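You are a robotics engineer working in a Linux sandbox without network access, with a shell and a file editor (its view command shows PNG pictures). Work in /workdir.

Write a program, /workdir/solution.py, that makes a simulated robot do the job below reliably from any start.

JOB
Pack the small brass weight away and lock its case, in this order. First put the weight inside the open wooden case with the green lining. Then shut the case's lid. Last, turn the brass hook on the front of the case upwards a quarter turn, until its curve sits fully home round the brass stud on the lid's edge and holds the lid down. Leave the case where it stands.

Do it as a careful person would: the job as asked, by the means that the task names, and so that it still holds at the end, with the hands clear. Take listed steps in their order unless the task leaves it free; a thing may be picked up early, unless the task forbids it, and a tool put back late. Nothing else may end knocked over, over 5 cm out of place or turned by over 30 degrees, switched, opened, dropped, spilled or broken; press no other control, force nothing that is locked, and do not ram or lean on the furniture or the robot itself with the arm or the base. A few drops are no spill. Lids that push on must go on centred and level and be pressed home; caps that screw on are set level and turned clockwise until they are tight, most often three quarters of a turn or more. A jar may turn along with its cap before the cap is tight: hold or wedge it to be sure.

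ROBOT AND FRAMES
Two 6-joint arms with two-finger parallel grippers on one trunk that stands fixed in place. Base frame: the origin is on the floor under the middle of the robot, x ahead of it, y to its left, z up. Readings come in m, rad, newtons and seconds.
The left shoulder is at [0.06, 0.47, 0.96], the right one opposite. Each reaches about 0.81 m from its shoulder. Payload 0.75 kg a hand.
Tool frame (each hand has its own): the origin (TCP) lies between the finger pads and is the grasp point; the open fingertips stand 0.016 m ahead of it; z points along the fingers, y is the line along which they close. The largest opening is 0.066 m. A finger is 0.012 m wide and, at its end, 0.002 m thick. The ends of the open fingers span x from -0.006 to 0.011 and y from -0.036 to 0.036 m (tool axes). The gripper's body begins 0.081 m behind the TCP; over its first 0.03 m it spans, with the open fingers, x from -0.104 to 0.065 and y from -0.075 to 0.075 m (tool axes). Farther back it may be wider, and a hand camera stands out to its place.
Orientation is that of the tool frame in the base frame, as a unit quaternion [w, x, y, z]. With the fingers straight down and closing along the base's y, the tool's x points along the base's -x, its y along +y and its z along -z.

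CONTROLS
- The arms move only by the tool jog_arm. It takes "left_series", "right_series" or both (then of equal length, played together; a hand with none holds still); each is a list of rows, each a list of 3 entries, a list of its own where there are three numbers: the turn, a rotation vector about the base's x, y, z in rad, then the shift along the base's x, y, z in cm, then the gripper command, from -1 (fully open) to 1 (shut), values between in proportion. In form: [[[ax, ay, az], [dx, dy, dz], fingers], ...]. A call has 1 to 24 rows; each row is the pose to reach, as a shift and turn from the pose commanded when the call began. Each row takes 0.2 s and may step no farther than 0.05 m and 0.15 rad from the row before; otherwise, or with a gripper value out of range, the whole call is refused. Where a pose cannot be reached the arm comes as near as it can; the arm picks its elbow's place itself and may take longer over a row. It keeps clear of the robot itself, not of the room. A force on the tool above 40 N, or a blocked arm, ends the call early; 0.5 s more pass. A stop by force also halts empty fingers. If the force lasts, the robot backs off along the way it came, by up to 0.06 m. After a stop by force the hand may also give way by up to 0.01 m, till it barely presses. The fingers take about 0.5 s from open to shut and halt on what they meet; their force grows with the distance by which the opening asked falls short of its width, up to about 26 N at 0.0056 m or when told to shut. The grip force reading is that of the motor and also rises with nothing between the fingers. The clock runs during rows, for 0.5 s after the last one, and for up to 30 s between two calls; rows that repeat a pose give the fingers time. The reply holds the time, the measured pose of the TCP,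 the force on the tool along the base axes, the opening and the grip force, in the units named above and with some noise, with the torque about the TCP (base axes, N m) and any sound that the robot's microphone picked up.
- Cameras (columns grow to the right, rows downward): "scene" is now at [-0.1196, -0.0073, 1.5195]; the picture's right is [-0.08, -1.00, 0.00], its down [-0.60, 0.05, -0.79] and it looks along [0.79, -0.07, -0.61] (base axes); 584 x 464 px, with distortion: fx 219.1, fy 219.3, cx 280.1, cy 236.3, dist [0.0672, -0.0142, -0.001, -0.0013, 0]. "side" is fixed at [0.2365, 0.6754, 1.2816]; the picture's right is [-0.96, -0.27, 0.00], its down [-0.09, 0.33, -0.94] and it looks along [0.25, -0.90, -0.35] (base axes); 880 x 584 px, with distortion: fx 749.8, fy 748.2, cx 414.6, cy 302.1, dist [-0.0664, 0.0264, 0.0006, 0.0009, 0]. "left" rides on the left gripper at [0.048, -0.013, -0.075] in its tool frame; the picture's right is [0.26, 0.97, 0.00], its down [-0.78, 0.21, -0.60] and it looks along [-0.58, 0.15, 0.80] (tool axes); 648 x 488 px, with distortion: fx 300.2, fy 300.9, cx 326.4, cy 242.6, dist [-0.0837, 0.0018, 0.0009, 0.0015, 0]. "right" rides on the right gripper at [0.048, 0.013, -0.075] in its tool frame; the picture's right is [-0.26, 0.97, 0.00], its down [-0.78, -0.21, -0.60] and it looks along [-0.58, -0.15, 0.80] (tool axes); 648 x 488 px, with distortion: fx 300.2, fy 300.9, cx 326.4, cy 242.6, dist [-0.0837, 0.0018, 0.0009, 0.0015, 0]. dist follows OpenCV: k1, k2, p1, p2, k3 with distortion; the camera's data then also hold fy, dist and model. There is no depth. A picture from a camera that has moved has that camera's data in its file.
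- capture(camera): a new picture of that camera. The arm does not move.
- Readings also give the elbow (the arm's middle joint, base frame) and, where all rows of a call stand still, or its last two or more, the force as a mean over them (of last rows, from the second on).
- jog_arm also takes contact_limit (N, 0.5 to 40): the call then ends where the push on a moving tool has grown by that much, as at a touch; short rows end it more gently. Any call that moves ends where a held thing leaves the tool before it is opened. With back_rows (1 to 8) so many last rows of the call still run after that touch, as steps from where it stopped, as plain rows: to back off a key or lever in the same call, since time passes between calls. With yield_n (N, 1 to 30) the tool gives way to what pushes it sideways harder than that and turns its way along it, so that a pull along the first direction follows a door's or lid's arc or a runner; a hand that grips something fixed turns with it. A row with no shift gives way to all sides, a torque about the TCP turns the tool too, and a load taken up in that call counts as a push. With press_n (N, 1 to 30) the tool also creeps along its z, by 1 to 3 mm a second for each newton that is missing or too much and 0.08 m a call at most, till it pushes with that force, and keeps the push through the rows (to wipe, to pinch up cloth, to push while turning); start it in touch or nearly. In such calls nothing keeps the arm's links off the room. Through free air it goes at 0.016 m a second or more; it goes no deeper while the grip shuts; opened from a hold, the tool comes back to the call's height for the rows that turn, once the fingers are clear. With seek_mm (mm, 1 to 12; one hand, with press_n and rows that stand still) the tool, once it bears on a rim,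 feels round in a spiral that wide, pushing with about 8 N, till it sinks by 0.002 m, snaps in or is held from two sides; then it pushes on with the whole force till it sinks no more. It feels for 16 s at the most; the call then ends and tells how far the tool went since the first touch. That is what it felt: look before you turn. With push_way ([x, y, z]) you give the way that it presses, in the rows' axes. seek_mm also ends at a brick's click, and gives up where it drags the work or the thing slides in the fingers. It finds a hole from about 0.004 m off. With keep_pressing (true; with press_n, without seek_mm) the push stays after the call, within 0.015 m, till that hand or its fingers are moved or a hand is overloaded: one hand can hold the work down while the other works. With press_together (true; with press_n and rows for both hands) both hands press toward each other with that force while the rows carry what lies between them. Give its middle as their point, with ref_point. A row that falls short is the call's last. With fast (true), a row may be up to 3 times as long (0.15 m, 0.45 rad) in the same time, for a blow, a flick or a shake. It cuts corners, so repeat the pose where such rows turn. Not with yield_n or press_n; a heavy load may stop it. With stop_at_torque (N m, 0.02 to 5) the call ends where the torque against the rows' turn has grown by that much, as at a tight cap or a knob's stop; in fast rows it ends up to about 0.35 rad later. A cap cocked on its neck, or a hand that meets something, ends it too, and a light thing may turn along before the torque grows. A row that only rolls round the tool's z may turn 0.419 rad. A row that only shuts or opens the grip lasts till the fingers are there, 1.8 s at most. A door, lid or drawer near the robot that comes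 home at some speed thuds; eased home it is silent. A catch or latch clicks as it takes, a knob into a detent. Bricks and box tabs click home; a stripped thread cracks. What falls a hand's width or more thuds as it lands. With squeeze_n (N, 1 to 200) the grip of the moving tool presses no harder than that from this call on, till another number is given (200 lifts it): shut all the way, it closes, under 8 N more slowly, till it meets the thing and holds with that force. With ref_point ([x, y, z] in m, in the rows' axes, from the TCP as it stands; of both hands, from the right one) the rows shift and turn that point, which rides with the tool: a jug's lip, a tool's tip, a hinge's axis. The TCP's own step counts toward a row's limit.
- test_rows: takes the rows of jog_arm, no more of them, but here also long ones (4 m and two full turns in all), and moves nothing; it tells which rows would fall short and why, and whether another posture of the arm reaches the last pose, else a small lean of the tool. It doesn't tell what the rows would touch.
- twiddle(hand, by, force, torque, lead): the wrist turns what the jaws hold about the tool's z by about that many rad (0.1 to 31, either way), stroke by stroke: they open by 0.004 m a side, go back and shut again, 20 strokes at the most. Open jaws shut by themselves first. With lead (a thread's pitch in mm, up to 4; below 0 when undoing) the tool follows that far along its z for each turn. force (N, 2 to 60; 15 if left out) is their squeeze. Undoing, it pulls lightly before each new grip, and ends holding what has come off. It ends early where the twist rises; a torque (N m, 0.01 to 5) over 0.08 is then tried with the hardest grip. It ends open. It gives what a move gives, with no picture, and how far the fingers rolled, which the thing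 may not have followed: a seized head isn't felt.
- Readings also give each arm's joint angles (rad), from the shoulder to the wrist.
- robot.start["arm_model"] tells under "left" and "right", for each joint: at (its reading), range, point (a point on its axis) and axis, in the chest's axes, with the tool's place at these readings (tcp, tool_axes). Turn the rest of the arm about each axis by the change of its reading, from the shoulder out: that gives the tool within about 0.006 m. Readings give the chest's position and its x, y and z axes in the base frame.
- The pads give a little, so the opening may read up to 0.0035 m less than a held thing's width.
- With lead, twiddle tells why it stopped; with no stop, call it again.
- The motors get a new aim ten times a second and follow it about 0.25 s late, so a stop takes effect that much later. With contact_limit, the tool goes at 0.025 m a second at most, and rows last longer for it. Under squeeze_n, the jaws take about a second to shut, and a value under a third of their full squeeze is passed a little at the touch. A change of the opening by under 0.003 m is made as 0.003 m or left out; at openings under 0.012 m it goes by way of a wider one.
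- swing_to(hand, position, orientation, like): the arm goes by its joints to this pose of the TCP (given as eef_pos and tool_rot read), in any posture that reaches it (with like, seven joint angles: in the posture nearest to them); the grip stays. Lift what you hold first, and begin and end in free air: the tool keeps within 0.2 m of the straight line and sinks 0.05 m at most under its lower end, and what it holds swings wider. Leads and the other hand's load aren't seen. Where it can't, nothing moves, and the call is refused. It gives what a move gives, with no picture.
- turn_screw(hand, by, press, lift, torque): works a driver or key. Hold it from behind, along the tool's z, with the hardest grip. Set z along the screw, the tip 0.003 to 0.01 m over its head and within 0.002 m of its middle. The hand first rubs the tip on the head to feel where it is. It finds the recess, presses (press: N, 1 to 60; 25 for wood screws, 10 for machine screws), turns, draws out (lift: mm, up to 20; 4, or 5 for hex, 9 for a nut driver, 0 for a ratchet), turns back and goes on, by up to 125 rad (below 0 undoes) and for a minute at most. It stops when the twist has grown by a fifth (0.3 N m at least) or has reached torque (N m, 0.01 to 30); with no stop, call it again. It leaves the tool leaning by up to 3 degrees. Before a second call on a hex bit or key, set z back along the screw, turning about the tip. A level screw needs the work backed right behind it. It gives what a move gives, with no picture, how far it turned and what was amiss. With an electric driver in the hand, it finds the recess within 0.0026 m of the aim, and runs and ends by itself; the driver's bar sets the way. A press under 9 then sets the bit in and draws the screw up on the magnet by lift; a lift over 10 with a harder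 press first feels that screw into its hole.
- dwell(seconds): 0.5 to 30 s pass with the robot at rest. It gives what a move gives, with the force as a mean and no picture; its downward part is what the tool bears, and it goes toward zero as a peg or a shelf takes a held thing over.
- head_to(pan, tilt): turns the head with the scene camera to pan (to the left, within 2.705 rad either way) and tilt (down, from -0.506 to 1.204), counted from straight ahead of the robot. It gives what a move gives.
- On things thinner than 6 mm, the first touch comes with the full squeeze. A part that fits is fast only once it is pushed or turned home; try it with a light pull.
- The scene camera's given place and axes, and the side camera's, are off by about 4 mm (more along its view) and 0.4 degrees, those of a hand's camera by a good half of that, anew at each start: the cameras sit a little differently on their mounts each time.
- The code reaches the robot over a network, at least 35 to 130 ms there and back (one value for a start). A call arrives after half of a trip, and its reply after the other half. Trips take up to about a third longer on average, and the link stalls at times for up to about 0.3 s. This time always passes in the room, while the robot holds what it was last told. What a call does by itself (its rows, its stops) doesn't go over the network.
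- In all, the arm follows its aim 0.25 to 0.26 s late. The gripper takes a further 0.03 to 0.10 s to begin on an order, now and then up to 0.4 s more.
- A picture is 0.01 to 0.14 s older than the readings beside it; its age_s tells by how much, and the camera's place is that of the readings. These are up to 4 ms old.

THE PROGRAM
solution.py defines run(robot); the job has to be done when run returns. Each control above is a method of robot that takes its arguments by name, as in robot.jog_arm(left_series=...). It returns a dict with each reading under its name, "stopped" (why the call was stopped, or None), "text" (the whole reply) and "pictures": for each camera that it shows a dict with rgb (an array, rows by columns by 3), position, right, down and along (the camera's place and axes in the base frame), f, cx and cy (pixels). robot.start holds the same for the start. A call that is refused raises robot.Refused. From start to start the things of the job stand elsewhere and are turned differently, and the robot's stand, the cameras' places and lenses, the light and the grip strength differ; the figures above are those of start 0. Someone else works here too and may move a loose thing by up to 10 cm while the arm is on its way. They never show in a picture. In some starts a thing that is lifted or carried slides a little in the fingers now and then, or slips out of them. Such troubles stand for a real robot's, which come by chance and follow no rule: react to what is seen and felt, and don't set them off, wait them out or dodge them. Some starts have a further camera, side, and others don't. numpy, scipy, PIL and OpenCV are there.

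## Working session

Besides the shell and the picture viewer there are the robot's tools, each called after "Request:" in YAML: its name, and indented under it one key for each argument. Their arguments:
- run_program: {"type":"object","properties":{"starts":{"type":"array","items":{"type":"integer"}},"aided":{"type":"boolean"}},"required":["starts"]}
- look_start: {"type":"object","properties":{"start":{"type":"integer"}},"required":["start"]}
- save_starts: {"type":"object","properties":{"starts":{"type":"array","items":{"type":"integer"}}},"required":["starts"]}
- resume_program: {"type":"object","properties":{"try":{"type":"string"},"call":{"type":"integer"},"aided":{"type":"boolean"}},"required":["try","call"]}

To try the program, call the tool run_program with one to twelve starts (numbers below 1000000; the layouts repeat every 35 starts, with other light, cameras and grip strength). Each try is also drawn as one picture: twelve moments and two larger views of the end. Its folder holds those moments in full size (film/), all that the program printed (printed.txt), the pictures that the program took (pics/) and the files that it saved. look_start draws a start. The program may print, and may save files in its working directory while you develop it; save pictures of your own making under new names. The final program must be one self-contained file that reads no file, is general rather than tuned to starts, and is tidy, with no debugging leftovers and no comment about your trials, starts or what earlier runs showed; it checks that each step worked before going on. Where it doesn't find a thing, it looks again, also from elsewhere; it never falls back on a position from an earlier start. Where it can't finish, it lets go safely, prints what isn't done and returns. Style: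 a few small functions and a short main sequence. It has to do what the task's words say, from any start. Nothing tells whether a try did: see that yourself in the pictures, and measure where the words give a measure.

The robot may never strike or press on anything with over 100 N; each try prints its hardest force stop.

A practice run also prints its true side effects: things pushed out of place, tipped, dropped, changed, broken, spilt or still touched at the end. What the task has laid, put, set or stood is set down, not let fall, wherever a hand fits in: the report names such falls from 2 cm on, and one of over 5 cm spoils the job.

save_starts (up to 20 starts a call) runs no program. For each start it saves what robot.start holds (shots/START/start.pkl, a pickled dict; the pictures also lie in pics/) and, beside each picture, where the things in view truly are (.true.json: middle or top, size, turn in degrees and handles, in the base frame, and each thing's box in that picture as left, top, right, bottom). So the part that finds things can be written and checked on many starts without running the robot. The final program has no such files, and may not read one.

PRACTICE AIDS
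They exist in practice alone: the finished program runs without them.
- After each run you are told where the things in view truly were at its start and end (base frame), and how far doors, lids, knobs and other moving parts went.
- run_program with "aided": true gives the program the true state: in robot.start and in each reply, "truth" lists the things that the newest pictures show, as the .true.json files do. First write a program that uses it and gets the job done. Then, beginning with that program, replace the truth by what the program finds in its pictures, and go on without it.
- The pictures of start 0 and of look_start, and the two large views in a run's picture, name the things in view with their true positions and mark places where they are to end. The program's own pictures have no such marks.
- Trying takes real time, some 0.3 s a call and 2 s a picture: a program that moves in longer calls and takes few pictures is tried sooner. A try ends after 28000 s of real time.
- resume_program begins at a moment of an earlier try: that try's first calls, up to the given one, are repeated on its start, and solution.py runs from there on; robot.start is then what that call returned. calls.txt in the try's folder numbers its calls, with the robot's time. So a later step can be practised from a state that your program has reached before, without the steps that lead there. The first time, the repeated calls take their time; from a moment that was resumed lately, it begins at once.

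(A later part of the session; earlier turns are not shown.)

```bash
cd /workdir && ls -la && cat core.py
```

```text
total 54228
drwxr-xr-x  8 agent agent     4096 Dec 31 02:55 .
drwxr-xr-x 22 root  root      4096 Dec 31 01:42 ..
drwxr-xr-x  2 agent agent     4096 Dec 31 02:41 __pycache__
-rw-r--r--  1 agent agent     1158 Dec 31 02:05 cal.py
-rw-r--r--  1 agent agent    29256 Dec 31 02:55 core.py
-rw-r--r--  1 agent agent     2677 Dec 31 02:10 ctl.py
-rw-r--r--  1 agent agent     3397 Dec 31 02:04 dev.py
-rw-r--r--  1 agent agent     1922 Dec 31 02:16 dims.py
-rw-r--r--  1 agent agent     3267 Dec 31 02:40 exp.py
-rw-r--r--  1 agent agent     3155 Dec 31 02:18 fing.py
-rw-r--r--  1 agent agent      711 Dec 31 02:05 fit0.py
-rw-r--r--  1 agent agent    18142 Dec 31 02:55 job.py
-rw-r--r--  1 agent agent     1305 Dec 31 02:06 kin.py
-rw-r--r--  1 agent agent     1216 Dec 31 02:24 lay.py
-rw-r--r--  1 agent agent      622 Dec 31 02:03 m.py
-rw-r--r--  1 agent agent      602 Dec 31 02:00 mont.py
drwxr-xr-x  2 agent agent     4096 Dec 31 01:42 pics
-rw-r--r--  1 agent agent      575 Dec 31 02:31 rd.py
drwxr-xr-x 13 agent agent     4096 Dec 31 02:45 runs
drwxr-xr-x 37 agent agent     4096 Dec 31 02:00 shots
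-rw-r--r--  1 agent agent     2134 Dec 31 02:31 sol_a.py
-rw-r--r--  1 agent agent      985 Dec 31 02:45 solution.py
drwxr-xr-x  3 agent agent     4096 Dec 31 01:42 start0
-rw-r--r--  1 agent agent      796 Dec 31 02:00 summ.py
-rw-r--r--  1 agent agent     1664 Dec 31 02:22 t1.py
-rw-r--r--  1 agent agent      770 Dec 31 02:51 t2.py
-rw-r--r--  1 agent agent     1309 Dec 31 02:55 t3.py
drwxr-xr-x  2 agent agent     4096 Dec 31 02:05 v
-rw-r--r--  1 agent agent 55353157 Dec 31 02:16 views.pkl
-rw-r--r--  1 agent agent     6552 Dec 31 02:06 vis.py
-rw-r--r--  1 agent agent     1090 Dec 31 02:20 z.py
"""Pack the brass weight into its case, shut the lid and turn the hook home."""
import itertools

import cv2
import numpy as np
from scipy.ndimage import gaussian_filter1d, map_coordinates
from scipy.spatial.transform import Rotation

MM = 0.001
inv, norm = np.linalg.inv, np.linalg.norm


class Trouble(Exception):
    """A step cannot be finished."""


# ---------------------------------------------------------------- geometry

def turn(axis, degrees):
    return Rotation.from_rotvec(np.radians(degrees) * np.eye(3)["xyz".index(axis)]).as_matrix()


def frame(position=(0, 0, 0), rotation=np.eye(3)):
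    pose = np.eye(4)
    pose[:3, :3], pose[:3, 3] = rotation, position
    return pose


def nudge(step):
    """The pose made of a shift and a rotation vector."""
    return frame(step[:3], Rotation.from_rotvec(step[3:]).as_matrix())


def carry(pose, points):
    return np.asarray(points, float) @ pose[:3, :3].T + pose[:3, 3]


def unit(vectors):
    return vectors / norm(vectors, axis=-1, keepdims=True)


def way(start, end):
    """Shift and rotation vector that lead from one pose to another."""
    return np.r_[end[:3, 3] - start[:3, 3], Rotation.from_matrix(end[:3, :3] @ start[:3, :3].T).as_rotvec()]


def between(start, end, stride=0.018):
    """Poses along the straight line, without the first."""
    step = way(start, end)
    count = int(max(norm(step[:3]) / stride, norm(step[3:]) / (4 * stride))) + 1
    return [frame(start[:3, 3] + step[:3] * s, nudge(step * s)[:3, :3] @ start[:3, :3])
            for s in np.arange(1, count + 1) / count]


def pointing(heading, tilt, roll=0):
    """Tool axes with the fingers swung from straight down by `tilt` towards `heading`."""
    return turn("z", heading) @ turn("y", -tilt) @ np.diag([-1.0, 1, -1]) @ turn("z", roll)


def holding(point, at, rotation):
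    """The tool pose that brings a point of the tool to a place."""
    return frame(at - rotation @ point, rotation)


def drawn_back(pose, amount):
    """The pose moved up and back along the fingers."""
    return frame((0, 0, 0.5 * amount)) @ pose @ frame((0, 0, -0.6 * amount))


def corners(low, high):
    return np.array(list(itertools.product(*zip(low, high))))


def drum(radius, low, high):
    """The rims of an upright cylinder given in millimetres."""
    return np.array([turn("z", a) @ (radius, 0, z) for a in range(0, 360, 20) for z in (low, high)]) * MM


def spread(vertices, spacing):
    """Points all over the convex body with these vertices."""
    points = np.vstack([np.linspace(a, b, int(norm(a - b) / spacing) + 2)
                        for a, b in itertools.combinations(vertices, 2)])
    keep = np.unique(np.round(points / spacing), axis=0, return_index=True)[1]
    return np.vstack([vertices, points[keep]])


# ---------------------------------------------------------------- shapes
# Case axes: origin under its middle, x towards the hinge, y to the left, z up.

HINGE = np.array([55, 0, 44]) * MM
LINING = 7.5 * MM
HOOK_PIVOT = np.array([-55, -45, 26]) * MM
WEIGHT_RADIUS = 7 * MM

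# The boxes as they look (rounded edges make them a little small): low, high, wooden, on the lid.
LOOKS = [(np.array(low) * MM, np.array(high) * MM, wooden, on_lid) for low, high, wooden, on_lid in [
    ((-54.8, -100, 0), (-46.9, 100, 42.2), True, False),
    ((46.9, -100, 0), (54.8, 100, 42.2), True, False),
    ((-54.8, -100, 0), (54.8, -92.1, 42.2), True, False),
    ((-54.8, 92.1, 0), (54.8, 100, 42.2), True, False),
    ((-109.7, -100, 1.8), (0, 100, 13), True, True),
    ((-46.9, -92.1, 7.5), (46.9, 92.1, 7.6), False, False),
    ((-54.9, 19.8, 11.8), (-54.8, 90.7, 30.5), False, False)]]

# Brass fittings on the case (hook, hinges) and on the lid (tab and stud), generously.
FITTINGS = np.array([[(-64, -81, 14), (-55, -37, 62)], [(49, -100, 40), (61, 100, 50)]]) * MM
LID_FITTINGS = np.array([(-120, -50, 0), (-108, 14, 14)]) * MM

# The weight about the middle of its body, and the hook about its pivot as it lies open.
WEIGHT = [drum(7, -7, 6), drum(2, 6, 10), drum(4, 10, 13.5)]
HOOK = [drum(6, 0, 7.5) @ turn("y", 90), corners((-6, -33.5, -10), (0, 4, -4)) * MM,
        corners((-6, -33.5, -4), (0, -25.5, 6)) * MM]
STUD = corners((-8, -3, 20), (0, 3, 25)) * MM

# One finger in the tool's axes, y counted from its pad, and the rest of the hand.
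FINGER = np.array([(0, 0, 16), (10, 0, 16), (0, 2, 16), (10, 2, 16), (-26, 7, -55), (-26, 27, -55),
                   (-19, 27, -37), (28, 6, -37), (28, 27, -37), (30, 7, -47), (30, 27, -47),
                   (-20, 7, -70), (-20, 27, -70), (20, 7, -70), (20, 27, -70)]) * MM
FINGER_POINTS = spread(FINGER, 6 * MM)
FINGER_OUTLINE = np.array([[(-15, 4, -25), (0, 0, 16)], [(0, 0, 16), (9.7, 0, 16)],
                           [(9.7, 2, 16), (17, 17.4, -20)]]) * MM
FINGER_BOXES = np.array([[(-11, 0, -15), (16, 15, 16)], [(-26, 3, -70), (30, 27, -15)]]) * MM
HAND_BOXES = np.array([[(-21, -75, -97), (21, 75, -69)], [(20, -25, -92), (62, 25, -68)],
                       [(-104, -22, -132), (-55, 22, -87)], [(-55, -25, -200), (30, 25, -97)]]) * MM
HAND_POINTS = np.vstack([spread(corners(*box), 12 * MM) for box in HAND_BOXES])


def fingers_at(points, width):
    """Both fingers' points for a given opening."""
    one = points + (0, width / 2, 0)
    return one, one * (1, -1, 1)


def hand_boxes(pose, width):
    """A hand as obstacles."""
    fingers = [np.sort(box, axis=0) for part in FINGER_BOXES for box in fingers_at(part, width)]
    return [(pose, *box) for box in [*fingers, *HAND_BOXES]]


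def lid_pose(degrees):
    return frame(HINGE, turn("y", degrees))


def gap(points, low, high):
    """How far the nearest of the points is from a box; below 0 if it is inside."""
    beyond = np.maximum(low - points, points - high)
    return (norm(np.maximum(beyond, 0), axis=1) + np.minimum(beyond.max(1), 0)).min()


def box_edges():
    """Points along the edges of the case's boxes, their directions, and whether they are on the lid."""
    rows = []
    for low, high, _, on_lid in LOOKS:
        ends = corners(low, np.where(high - low < MM, low, high))
        for a, b in itertools.combinations(np.unique(ends, axis=0), 2):
            if np.count_nonzero(a - b) == 1:
                rows += [(*p, *unit(b - a), on_lid) for p in np.linspace(a, b, int(norm(b - a) / 0.003) + 1)[1:-1]]
    rows = np.array(rows)
    return rows[:, :3], rows[:, 3:6], rows[:, 6:] > 0


EDGE_POINTS, EDGE_WAYS, EDGE_ON_LID = box_edges()


def edge_points(lid):
    return np.where(EDGE_ON_LID, carry(lid_pose(lid), EDGE_POINTS), EDGE_POINTS)


def cast(lid, eye, rays):
    """How far each ray goes before it meets the case, and whether it meets wood."""
    depth, wood = np.full(len(rays), np.inf), np.zeros(len(rays))
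    for low, high, wooden, on_lid in LOOKS:
        pose = lid_pose(lid) if on_lid else np.eye(4)
        origin, slopes = carry(inv(pose), eye), rays @ pose[:3, :3] + 1e-12
        a, b = (low - origin) / slopes, (high - origin) / slopes
        near, far = np.minimum(a, b).max(1), np.maximum(a, b).min(1)
        hit = (near <= far) & (near > 0) & (near < depth)
        depth[hit], wood[hit] = near[hit], wooden
    return depth, wood


def outline(lid, eye, focal):
    """The edge points seen with wood on one side only, and a pixel's step towards the wood."""
    rays = edge_points(lid) - eye
    along = np.where(EDGE_ON_LID, EDGE_WAYS @ turn("y", lid).T, EDGE_WAYS)
    aside = unit(np.cross(along, rays)) * norm(rays, axis=1, keepdims=True) / focal
    sides = [cast(lid, eye, rays + s * aside)[1] - cast(lid, eye, rays - s * aside)[1] for s in (0.1, 1, 3)]
    side = np.trunc(np.mean(sides, axis=0))
    chosen = np.flatnonzero((side != 0) & (cast(lid, eye, rays)[0] > 0.997))
    return chosen, (aside * side[:, None])[chosen]


# ---------------------------------------------------------------- pictures

class Picture:
    """A colour-balanced picture with its lens; `hidden` marks what the fingers cover."""

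    def __init__(self, data):
        self.pose = frame(data["position"], np.column_stack([data["right"], data["down"], data["along"]]))
        self.focal = np.array([data["f"], data.get("fy", data["f"])])
        self.centre = np.array([data["cx"], data["cy"]])
        self.dist = np.array(data.get("dist", np.zeros(5)), float)
        rgb = cv2.GaussianBlur(data["rgb"].astype(np.float32), (0, 0), 0.7)
        samples = rgb[::4, ::4].reshape(-1, 3)
        samples = samples[(samples.max(1) < 240) & (samples.min(1) > 25)]
        tints = samples / samples.mean(1, keepdims=True)
        self.rgb = rgb / np.median(tints[np.ptp(tints, axis=1) < 0.35], axis=0)
        self.hidden = np.zeros(rgb.shape[:2], np.uint8)

    def pixels(self, points):
        """Where points given in the camera's axes appear."""
        x, y = np.moveaxis(points[..., :2] / np.maximum(points[..., 2:], 0.002), -1, 0)
        k1, k2, p1, p2, k3 = self.dist
        r = np.minimum(x * x + y * y, 3.5)
        gain = 1 + k1 * r + k2 * r ** 2 + k3 * r ** 3
        bent = [x * gain + 2 * p1 * x * y + p2 * (r + 2 * x * x), y * gain + 2 * p2 * x * y + p1 * (r + 2 * y * y)]
        return np.stack(bent, -1) * self.focal + self.centre

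    def ray(self, pixel):
        flat = (np.array([[pixel]], float) - self.centre) / self.focal
        return np.append(cv2.undistortPoints(flat, np.eye(3), self.dist)[0, 0], 1)

    def silhouette(self, bodies):
        """A mask of convex bodies given by points in the camera's axes."""
        mask = np.zeros_like(self.hidden)
        for points in bodies:
            spots = self.pixels(points[points[:, 2] > 0.005])
            if len(spots):
                cv2.fillConvexPoly(mask, cv2.convexHull(np.round(spots).astype(np.int32)), 1)
        return mask

    def warmth(self):
        return self.rgb @ (0.7, 0.3, -1.0)

    def woodiness(self):
        """1 on light brown wood, -1 on grey and on red, 0 where hidden."""
        r, g, b = np.moveaxis(self.rgb, -1, 0)
        wood = (r - b > 0.25 * r + 5) & (g - b > 0.35 * (r - b)) & (r > 1.1 * g)
        return np.where(self.hidden, 0, 2.0 * wood - 1).astype(np.float32)

    def brassiness(self):
        """1 on brass, -1 on wood and on grey, 0 where hidden."""
        r, g, b = np.moveaxis(self.rgb, -1, 0)
        warm, yellow = (r - b) / (r + g + b + 20) - 0.1, (g - b) / np.maximum(r - b, 1) - 0.6
        return np.where(self.hidden, 0, np.clip(np.minimum(warm, yellow) / 0.04, -1, 1)).astype(np.float32)

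    def edges(self, image, spots, normals, reach):
        """Along each normal, the offset of the steepest rise of `image`, and its weight (nan: not in view)."""
        steps = np.arange(-reach - 3, reach + 3.1, 0.5)
        where = np.moveaxis(spots[:, None] + steps[:, None] * normals[:, None], -1, 0)[::-1]
        covered = map_coordinates(self.hidden, where, order=0, cval=1) > 0
        profile = np.where(covered, np.nan, map_coordinates(image, where, order=1))
        blur = 2 + reach / 8
        rise = np.nan_to_num(2.5 * blur * gaussian_filter1d(profile, blur, order=1, truncate=3), nan=-1)
        best = np.clip(np.argmax(rise * (1 - 0.5 * (steps / steps[-1]) ** 2), axis=1), 1, len(steps) - 2)
        before, peak, after = (rise[np.arange(len(spots)), best + i] for i in (-1, 0, 1))
        offsets = steps[best] + np.clip((before - after) / np.minimum(before - 2 * peak + after, -1e-6), -2, 2) / 4
        clear = (peak > 6) & (before > 0) & (after > 0) & (np.abs(offsets) <= reach)
        return offsets, np.where(covered[:, len(steps) // 2], np.nan, clear * np.minimum(peak / 30, 1))


def adjust(project, goals, normals, weights, scale, state, prior, information):
    """Robust Gauss-Newton steps that draw projected points onto their goals, along the normals."""
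    def misses(values):
        return ((project(values) - goals) * normals).sum(1)

    for _ in range(3):
        miss = misses(state)
        slopes = np.column_stack([(misses(state + 1e-5 * e) - miss) / 1e-5 for e in np.eye(len(state))])
        weighted = slopes.T * np.nan_to_num(weights) / (scale ** 2 + miss ** 2) / 8
        total = weighted @ slopes + information
        state = state - np.linalg.solve(total, weighted @ miss + information @ (state - prior))
    return state, total, (weights > 0) & (np.abs(misses(state)) < 1.5)


def best_shift(evidence, mask, reach):
    """The shift in pixels that lays the mask over the most evidence, and the mean evidence there."""
    x, y, width, height = cv2.boundingRect(mask)
    if not width:
        return np.zeros(2), -1
    window = np.pad(evidence, reach)[y:y + height + 2 * reach, x:x + width + 2 * reach]
    scores = cv2.matchTemplate(window, np.float32(mask[y:y + height, x:x + width]), cv2.TM_CCORR)
    _, score, _, place = cv2.minMaxLoc(scores)
    return np.array(place) - reach, score / mask.sum()


# ---------------------------------------------------------------- belief

class Belief:
    """A Kalman filter over the case (x, y, z, yaw, lid), the head camera's error and the joints' errors."""

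    PARTS = {"scene": slice(5, 11), "left": slice(11, 17), "right": slice(17, 23)}

    def __init__(self, rough_place):
        joints = [0.025, 0.015, 0.015, 0.07, 0.035, 0.04]
        self.state = np.r_[rough_place, 0, np.radians(100), np.zeros(18)]
< truncated lines 331-351 >
...eft + 0.12, 0), (2, 2, height + 0.4))]

    def expect_lid(self, degrees):
        self.state[4], self.spread[4], self.spread[:, 4] = np.radians(degrees), 0, 0
        self.loosen([4], 0.05)

    def loosen(self, part, amounts):
        index = np.arange(len(self.state))[part]
        self.spread[index, index] += np.square(amounts)

    def fit(self, picture, name, camera_for, search=0):
        """Match the case's outline in a picture and, if it fits, take in what that tells."""
        used = np.r_[0:5, self.PARTS[name]]
        state = prior = self.state[used]
        information = inv(self.spread[np.ix_(used, used)])

        def view(values):
            return inv(camera_for(values[5:])) @ frame(values[:3], turn("z", np.degrees(values[3])))

        def project(values, offset=0):
            return picture.pixels(carry(view(values), edge_points(np.degrees(values[4]))[chosen] + offset))

        warmth = picture.warmth()
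        for reach in ([None, None, 16, 12] if search else []) + [8, 5, 3, 3]:
            lid = np.degrees(state[4])
            chosen, inwards = outline(lid, inv(view(state))[:3, 3], picture.focal[0])
            spots = project(state)
            normals = unit(project(state, inwards) - spots + 1e-9)
            if reach:
                offsets, weights = picture.edges(warmth, spots, normals, reach)
                goals = spots + offsets[:, None] * normals
            else:
                points = carry(view(state), edge_points(lid))
                mask = picture.silhouette([points[EDGE_ON_LID[:, 0]], points[~EDGE_ON_LID[:, 0]]])
                goals = spots + best_shift(picture.woodiness(), mask, search)[0]
                weights = np.all(np.abs(spots - picture.centre) < picture.centre, axis=1) * 1.0
            state, total, matched = adjust(project, goals, normals, weights, max((reach or 60) / 5, 0.5),
                                           state, prior, information)
        share = matched.sum() / max(np.isfinite(weights).sum(), 40)
        self.debug = dict(px=project(state), w=np.nan_to_num(weights), r=np.where(matched, 0, 9), seen=np.isfinite(weights), share=share)
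        self.debug['jump'] = (state - prior) @ information @ (state - prior)
        if share < 0.7 or (state - prior) @ information @ (state - prior) > 60:
            return False
        gain = self.spread[:, used] @ information
        self.state = self.state + gain @ (state - prior)
        self.spread = self.spread + gain @ (inv(total) - self.spread[np.ix_(used, used)]) @ gain.T
        return True


# ---------------------------------------------------------------- arms

JOINTS = [0, 1, 3, 4, 5, 6]
STICTION = np.array([0.003, 0.018, 0.006, 0.003, 0.004, 0.001])  # rad by which a joint trails its aim
READY = np.array([0.7, 0.3, 1.4, 0, 1, 0])
OPEN = 0.066
FINGERTIPS = np.array([7.5, 0, 16]) * MM


class Arm:
    """One arm. Poses are true ones: the joints' errors and their friction are allowed for."""

    def __init__(self, robot, side, belief):
        self.robot, self.side, self.belief, self.other = robot, side, belief, None
        self.sign = 1 if side == "left" else -1
        model = robot.start["arm_model"][side]
        chest = frame(robot.start["chest position"], np.transpose(robot.start["chest axes"]))
        self.rest, self.limits = np.array(model["at"])[JOINTS], np.array(model["range"])[JOINTS]
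        self.points = carry(chest, np.array(model["point"])[JOINTS])
        self.axes = unit(np.array(model["axis"])[JOINTS] @ chest[:3, :3].T)
        self.tool = chest @ frame(model["tcp"], Rotation.from_matrix(np.transpose(model["tool_axes"])).as_matrix())
        self.slack, self.opening, self.joints = np.zeros(6), OPEN, self.rest
        self.read(robot.start)
        self.given_mount, self.mount_error, self.gauged = None, np.zeros(6), False
        self.mount_information = np.diag(np.array([0.0025] * 3 + [0.004] * 3) ** -2)

    @property
    def errors(self):
        return self.belief.state[Belief.PARTS[self.side]]

    @property
    def pose(self):
        return self.chain(self.joints + self.errors)[0]

    @property
    def mount(self):
        return self.given_mount @ nudge(self.mount_error)

    def bearing(self, point):
        """The heading from the shoulder to a point."""
        return np.degrees(np.arctan2(*(point - self.points[1])[1::-1]))

    def chain(self, joints):
        """The tool's pose, and each joint's point and axis, at these angles."""
        pose, points, axes = np.eye(4), [], []
        turns = Rotation.from_rotvec(self.axes * (joints - self.rest)[:, None]).as_matrix()
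        for point, axis, rotation in zip(self.points, self.axes, turns):
            points.append(carry(pose, point))
            axes.append(pose[:3, :3] @ axis)
            pose = pose @ frame(point - rotation @ point, rotation)
        return pose @ self.tool, np.array(points), np.array(axes)

    def solve(self, pose, joints):
        """The angles near `joints` that give the pose, or None."""
        for _ in range(30):
            now, points, axes = self.chain(joints)
            error = way(now, pose)
            if norm(error) < 5e-5:
                return joints
            slopes = np.hstack([np.cross(axes, now[:3, 3] - points), axes]).T
            step = np.linalg.solve(slopes.T @ slopes + 1e-6 * np.eye(6), slopes.T @ error)
            joints = joints + step / max(1, np.abs(step).max() / 0.5)
        return None

    def trim(self, pose, joints, tip):
        """Angles that bring the tip to its place without the shoulder, which is too sticky for small moves."""
        weights = np.repeat([1, 0.02], 3)
        for _ in range(4):
            now, points, axes = self.chain(joints)
            slopes = (np.hstack([np.cross(axes, carry(now, tip) - points), axes]) * weights).T * (1, 0, 1, 1, 1, 1)
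            joints = joints + np.linalg.lstsq(slopes, way(now @ frame(tip), pose @ frame(tip)) * weights, rcond=None)[0]
        return joints

    def posture(self, pose):
        """The angles that give the pose with the wrist bent its usual way, or None."""
        joints = self.solve(pose, READY)
        if joints is None:
            return None
        if np.sin(joints[4]) < 0:
            joints = joints * (1, 1, 1, 1, -1, 1) + np.pi * np.array([0, 0, 0, 1, 0, 1])
        return (joints + np.pi) % (2 * np.pi) - np.pi

    def risk(self, joints, width, obstacles):
        """About 1 at a touch, a stretched arm, a straight wrist or a joint's stop, and far less well away."""
        if joints is None:
            return np.inf
        pose, points, _ = self.chain(joints)
        parts = [(carry(pose, np.vstack(fingers_at(FINGER_POINTS, width))), 0, 0.003),
                 (carry(pose, HAND_POINTS), 0, 0.006), (np.linspace(points[2], points[4], 12), 0.035, 0.008)]
        gaps = [(gap(carry(inv(place), part), low, high) - girth) / scale
                for place, low, high in obstacles for part, girth, scale in parts]
        margins = np.r_[joints - self.limits[:, 0], self.limits[:, 1] - joints, joints[4] - 0.15, joints[2] - 0.65]
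        return np.exp(-np.clip(np.r_[gaps, margins / 0.1], -20, 20)).sum()

    def hazard(self, poses, width, lid=None, extra=()):
        """The greatest risk among these poses."""
        obstacles = [*self.belief.obstacles(lid), *extra]
        return max(self.risk(self.posture(pose), width, obstacles) for pose in poses)

    def route(self, pose):
        """The safest of a few ways to a pose, as joint angles: direct, or drawn back and up at the ends."""
        start, goal, routes = self.joints + self.errors, self.posture(pose), []
        for leave, arrive in itertools.product((0, 0.06, 0.14), repeat=2):
            stops = [start, self.posture(drawn_back(self.pose, leave)), self.posture(drawn_back(pose, arrive)), goal]
            if all(stop is not None for stop in stops):
                legs = [np.linspace(a, b, int(np.abs((b - a) * (2, 2, 2, 1, 1, 1)).max() / 0.1 + 1.99))[1:]
                        for a, b in zip(stops, stops[1:])]
                routes.append(np.vstack(legs + [goal]))
        if not routes:
            raise Trouble("a pose is out of reach")
        obstacles = self.belief.obstacles() + hand_boxes(self.other.pose, self.other.width)
        return min(routes, key=lambda route: sum(self.risk(joints, self.width, obstacles) + 0.003 for joints in route))

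    def read(self, reply):
        joints = np.array(reply[self.side + "_joint angles"])[JOINTS]
        pose = frame(reply[self.side + "_eef_pos"], self.chain(joints)[0][:3, :3])
        finer = self.solve(pose, joints)
        joints = joints if finer is None else finer
        moved = np.abs(joints - self.joints)
        self.belief.loosen(Belief.PARTS[self.side], np.minimum(0.2 * moved, 0.0015) + 0.003 * moved)
        self.joints, self.width = joints, reply[self.side + "_grip_width"]
        self.force = np.array(reply[self.side + "_wrist_force"])

    def send(self, aims):
        """Play joint aims as rows, and keep track of how far the aim leads the joints."""
        commanded = self.chain(self.joints + self.slack)[0]
        steps = [way(commanded, self.chain(aim)[0]) for aim in aims]
        rows = [[s[3:].tolist(), (100 * s[:3]).tolist(), 1 - 2 * self.opening / OPEN] for s in steps]
        reply = self.robot.jog_arm(**{self.side + "_series": rows})
        self.read(reply)
        stopped = reply["stopped"] or ("out of reach" in reply["text"] and "out of reach")
        self.slack = np.clip(aims[-1] - self.joints, -STICTION, STICTION) * (not stopped)
        if stopped:
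            raise Trouble(f"the {self.side} arm stopped short: {stopped}")

    def play(self, postures):
        """Pass through the postures, with each joint's aim leading it by its friction."""
        before, lead, aims = self.joints + self.errors, self.slack * (1, 0, 1, 1, 1, 1), []
        for joints in postures:
            lead = np.where(np.abs(joints - before) > 4e-4, STICTION * np.sign(joints - before), lead)
            start, aim = aims[-1] if aims else self.joints + self.slack, joints - self.errors + lead
            step = way(self.chain(start)[0], self.chain(aim)[0])
            aims += list(np.linspace(start, aim, int(max(norm(step[:3]) / 0.04, norm(step[3:]) / 0.12)) + 2)[1:])
            before = joints
        while aims:
            self.send(aims[:22] + aims[:22][-1:])
            aims = aims[22:]

    def follow(self, poses, tip=FINGERTIPS, shoulder_play=0.025):
        """Pass through the poses; the shoulder rests if they need less of it than `shoulder_play`."""
        postures = [self.joints + self.errors]
        for pose in poses:
            postures.append(self.solve(pose, postures[-1]))
            if postures[-1] is None:
                raise Trouble("a pose is out of reach")
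        if max(abs(joints[1] - postures[0][1]) for joints in postures) < shoulder_play:
            postures[1:] = [self.trim(pose, postures[0], tip) for pose in poses]
        self.play(postures[1:])

    def move(self, pose, within=0.002, tip=FINGERTIPS, stride=0.015):
        """Go straight to a pose and correct until the tip is that near."""
        for _ in range(5):
            if norm(carry(pose, tip) - carry(self.pose, tip)) < within:
                break
            self.follow(between(self.pose, pose, stride), tip)

    def travel(self, pose, within=0.01):
        self.play(self.route(pose))
        self.move(pose, within)

    def shove(self, shift):
        """Shift the aim, wherever the hand is held up: the soft joints turn that into a push."""
        aim = self.solve(frame(shift) @ self.chain(self.joints + self.slack)[0], self.joints)
        if aim is None:
            raise Trouble("a pose is out of reach")
        self.send(np.linspace(self.joints + self.slack, aim, 4)[1:])

    def grip(self, opening):
        self.opening = opening
        self.send([self.joints + self.slack] * 3)

    def capture(self):
        picture = Picture(self.robot.capture(camera=self.side)["pictures"][self.side])
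        if self.given_mount is None:
            self.given_mount = inv(self.chain(self.joints)[0]) @ picture.pose
        joints = self.solve(picture.pose @ inv(self.given_mount), self.joints)
        picture.joints = self.joints if joints is None else joints
        return picture

    def gauge_mount(self, picture):
        """Find where the camera truly sits on the hand, from the fingertips' outline."""
        shares = [np.linspace(0, 1, n)[1:-1, None] for n in (26, 8, 26)]
        points = np.vstack([a + (b - a) * s for (a, b), s in zip(FINGER_OUTLINE, shares)])
        along = np.vstack([unit(b - a) + 0 * s for (a, b), s in zip(FINGER_OUTLINE, shares)])
        points, ahead, inside = (np.vstack(fingers_at(p, self.width))
                                 for p in (points, points + 1e-4 * along, 0 * points + (0.003, 0.004, 0)))

        def project(error, which=points):
            return picture.pixels(carry(inv(self.given_mount @ nudge(error)), which))

        brightness = 90 * np.log(picture.rgb.mean(2) + 30)
        error = self.mount_error
        for reach in (20, 12, 8, 5, 3, 3):
            spots = project(error)
            normals = unit(project(error, ahead) - spots)[:, ::-1] * (1, -1)
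            normals *= np.sign(((spots - project(error, inside)) * normals).sum(1, keepdims=True))
            offsets, weights = picture.edges(brightness, spots, normals, reach)
            error, total, matched = adjust(project, spots + offsets[:, None] * normals, normals, weights,
                                           max(reach / 5, 0.5), error, self.mount_error, self.mount_information)
        self.debug = dict(px=project(error), w=np.nan_to_num(weights), r=np.where(matched, 0, 9), seen=np.isfinite(weights), share=matched.mean())
        if matched.mean() > 0.7:
            self.mount_error, self.mount_information, self.gauged = error, total, True
            self.belief.loosen(Belief.PARTS[self.side], 0.004)

    def look(self, search=0, gauge=False):
        """Take a picture and match the case in it. `camera` is where it was truly taken from."""
        picture = self.capture()
        if gauge:
            self.gauge_mount(picture)

        def camera_for(errors):
            return self.chain(picture.joints + errors)[0] @ self.mount

        across = inv(camera_for(self.errors)) @ self.other.pose
        hands = [carry(inv(self.mount), finger) for finger in fingers_at(FINGER_POINTS, self.width)]
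        hands += [carry(across, part) for part in [*fingers_at(FINGER, self.other.width),
                                                   *(corners(*box) for box in HAND_BOXES)]]
        picture.hidden = cv2.dilate(picture.silhouette(hands), np.ones((13, 13), np.uint8))
        picture.matched = self.belief.fit(picture, self.side, camera_for, search)
        picture.camera = camera_for(self.errors)
        return picture
```

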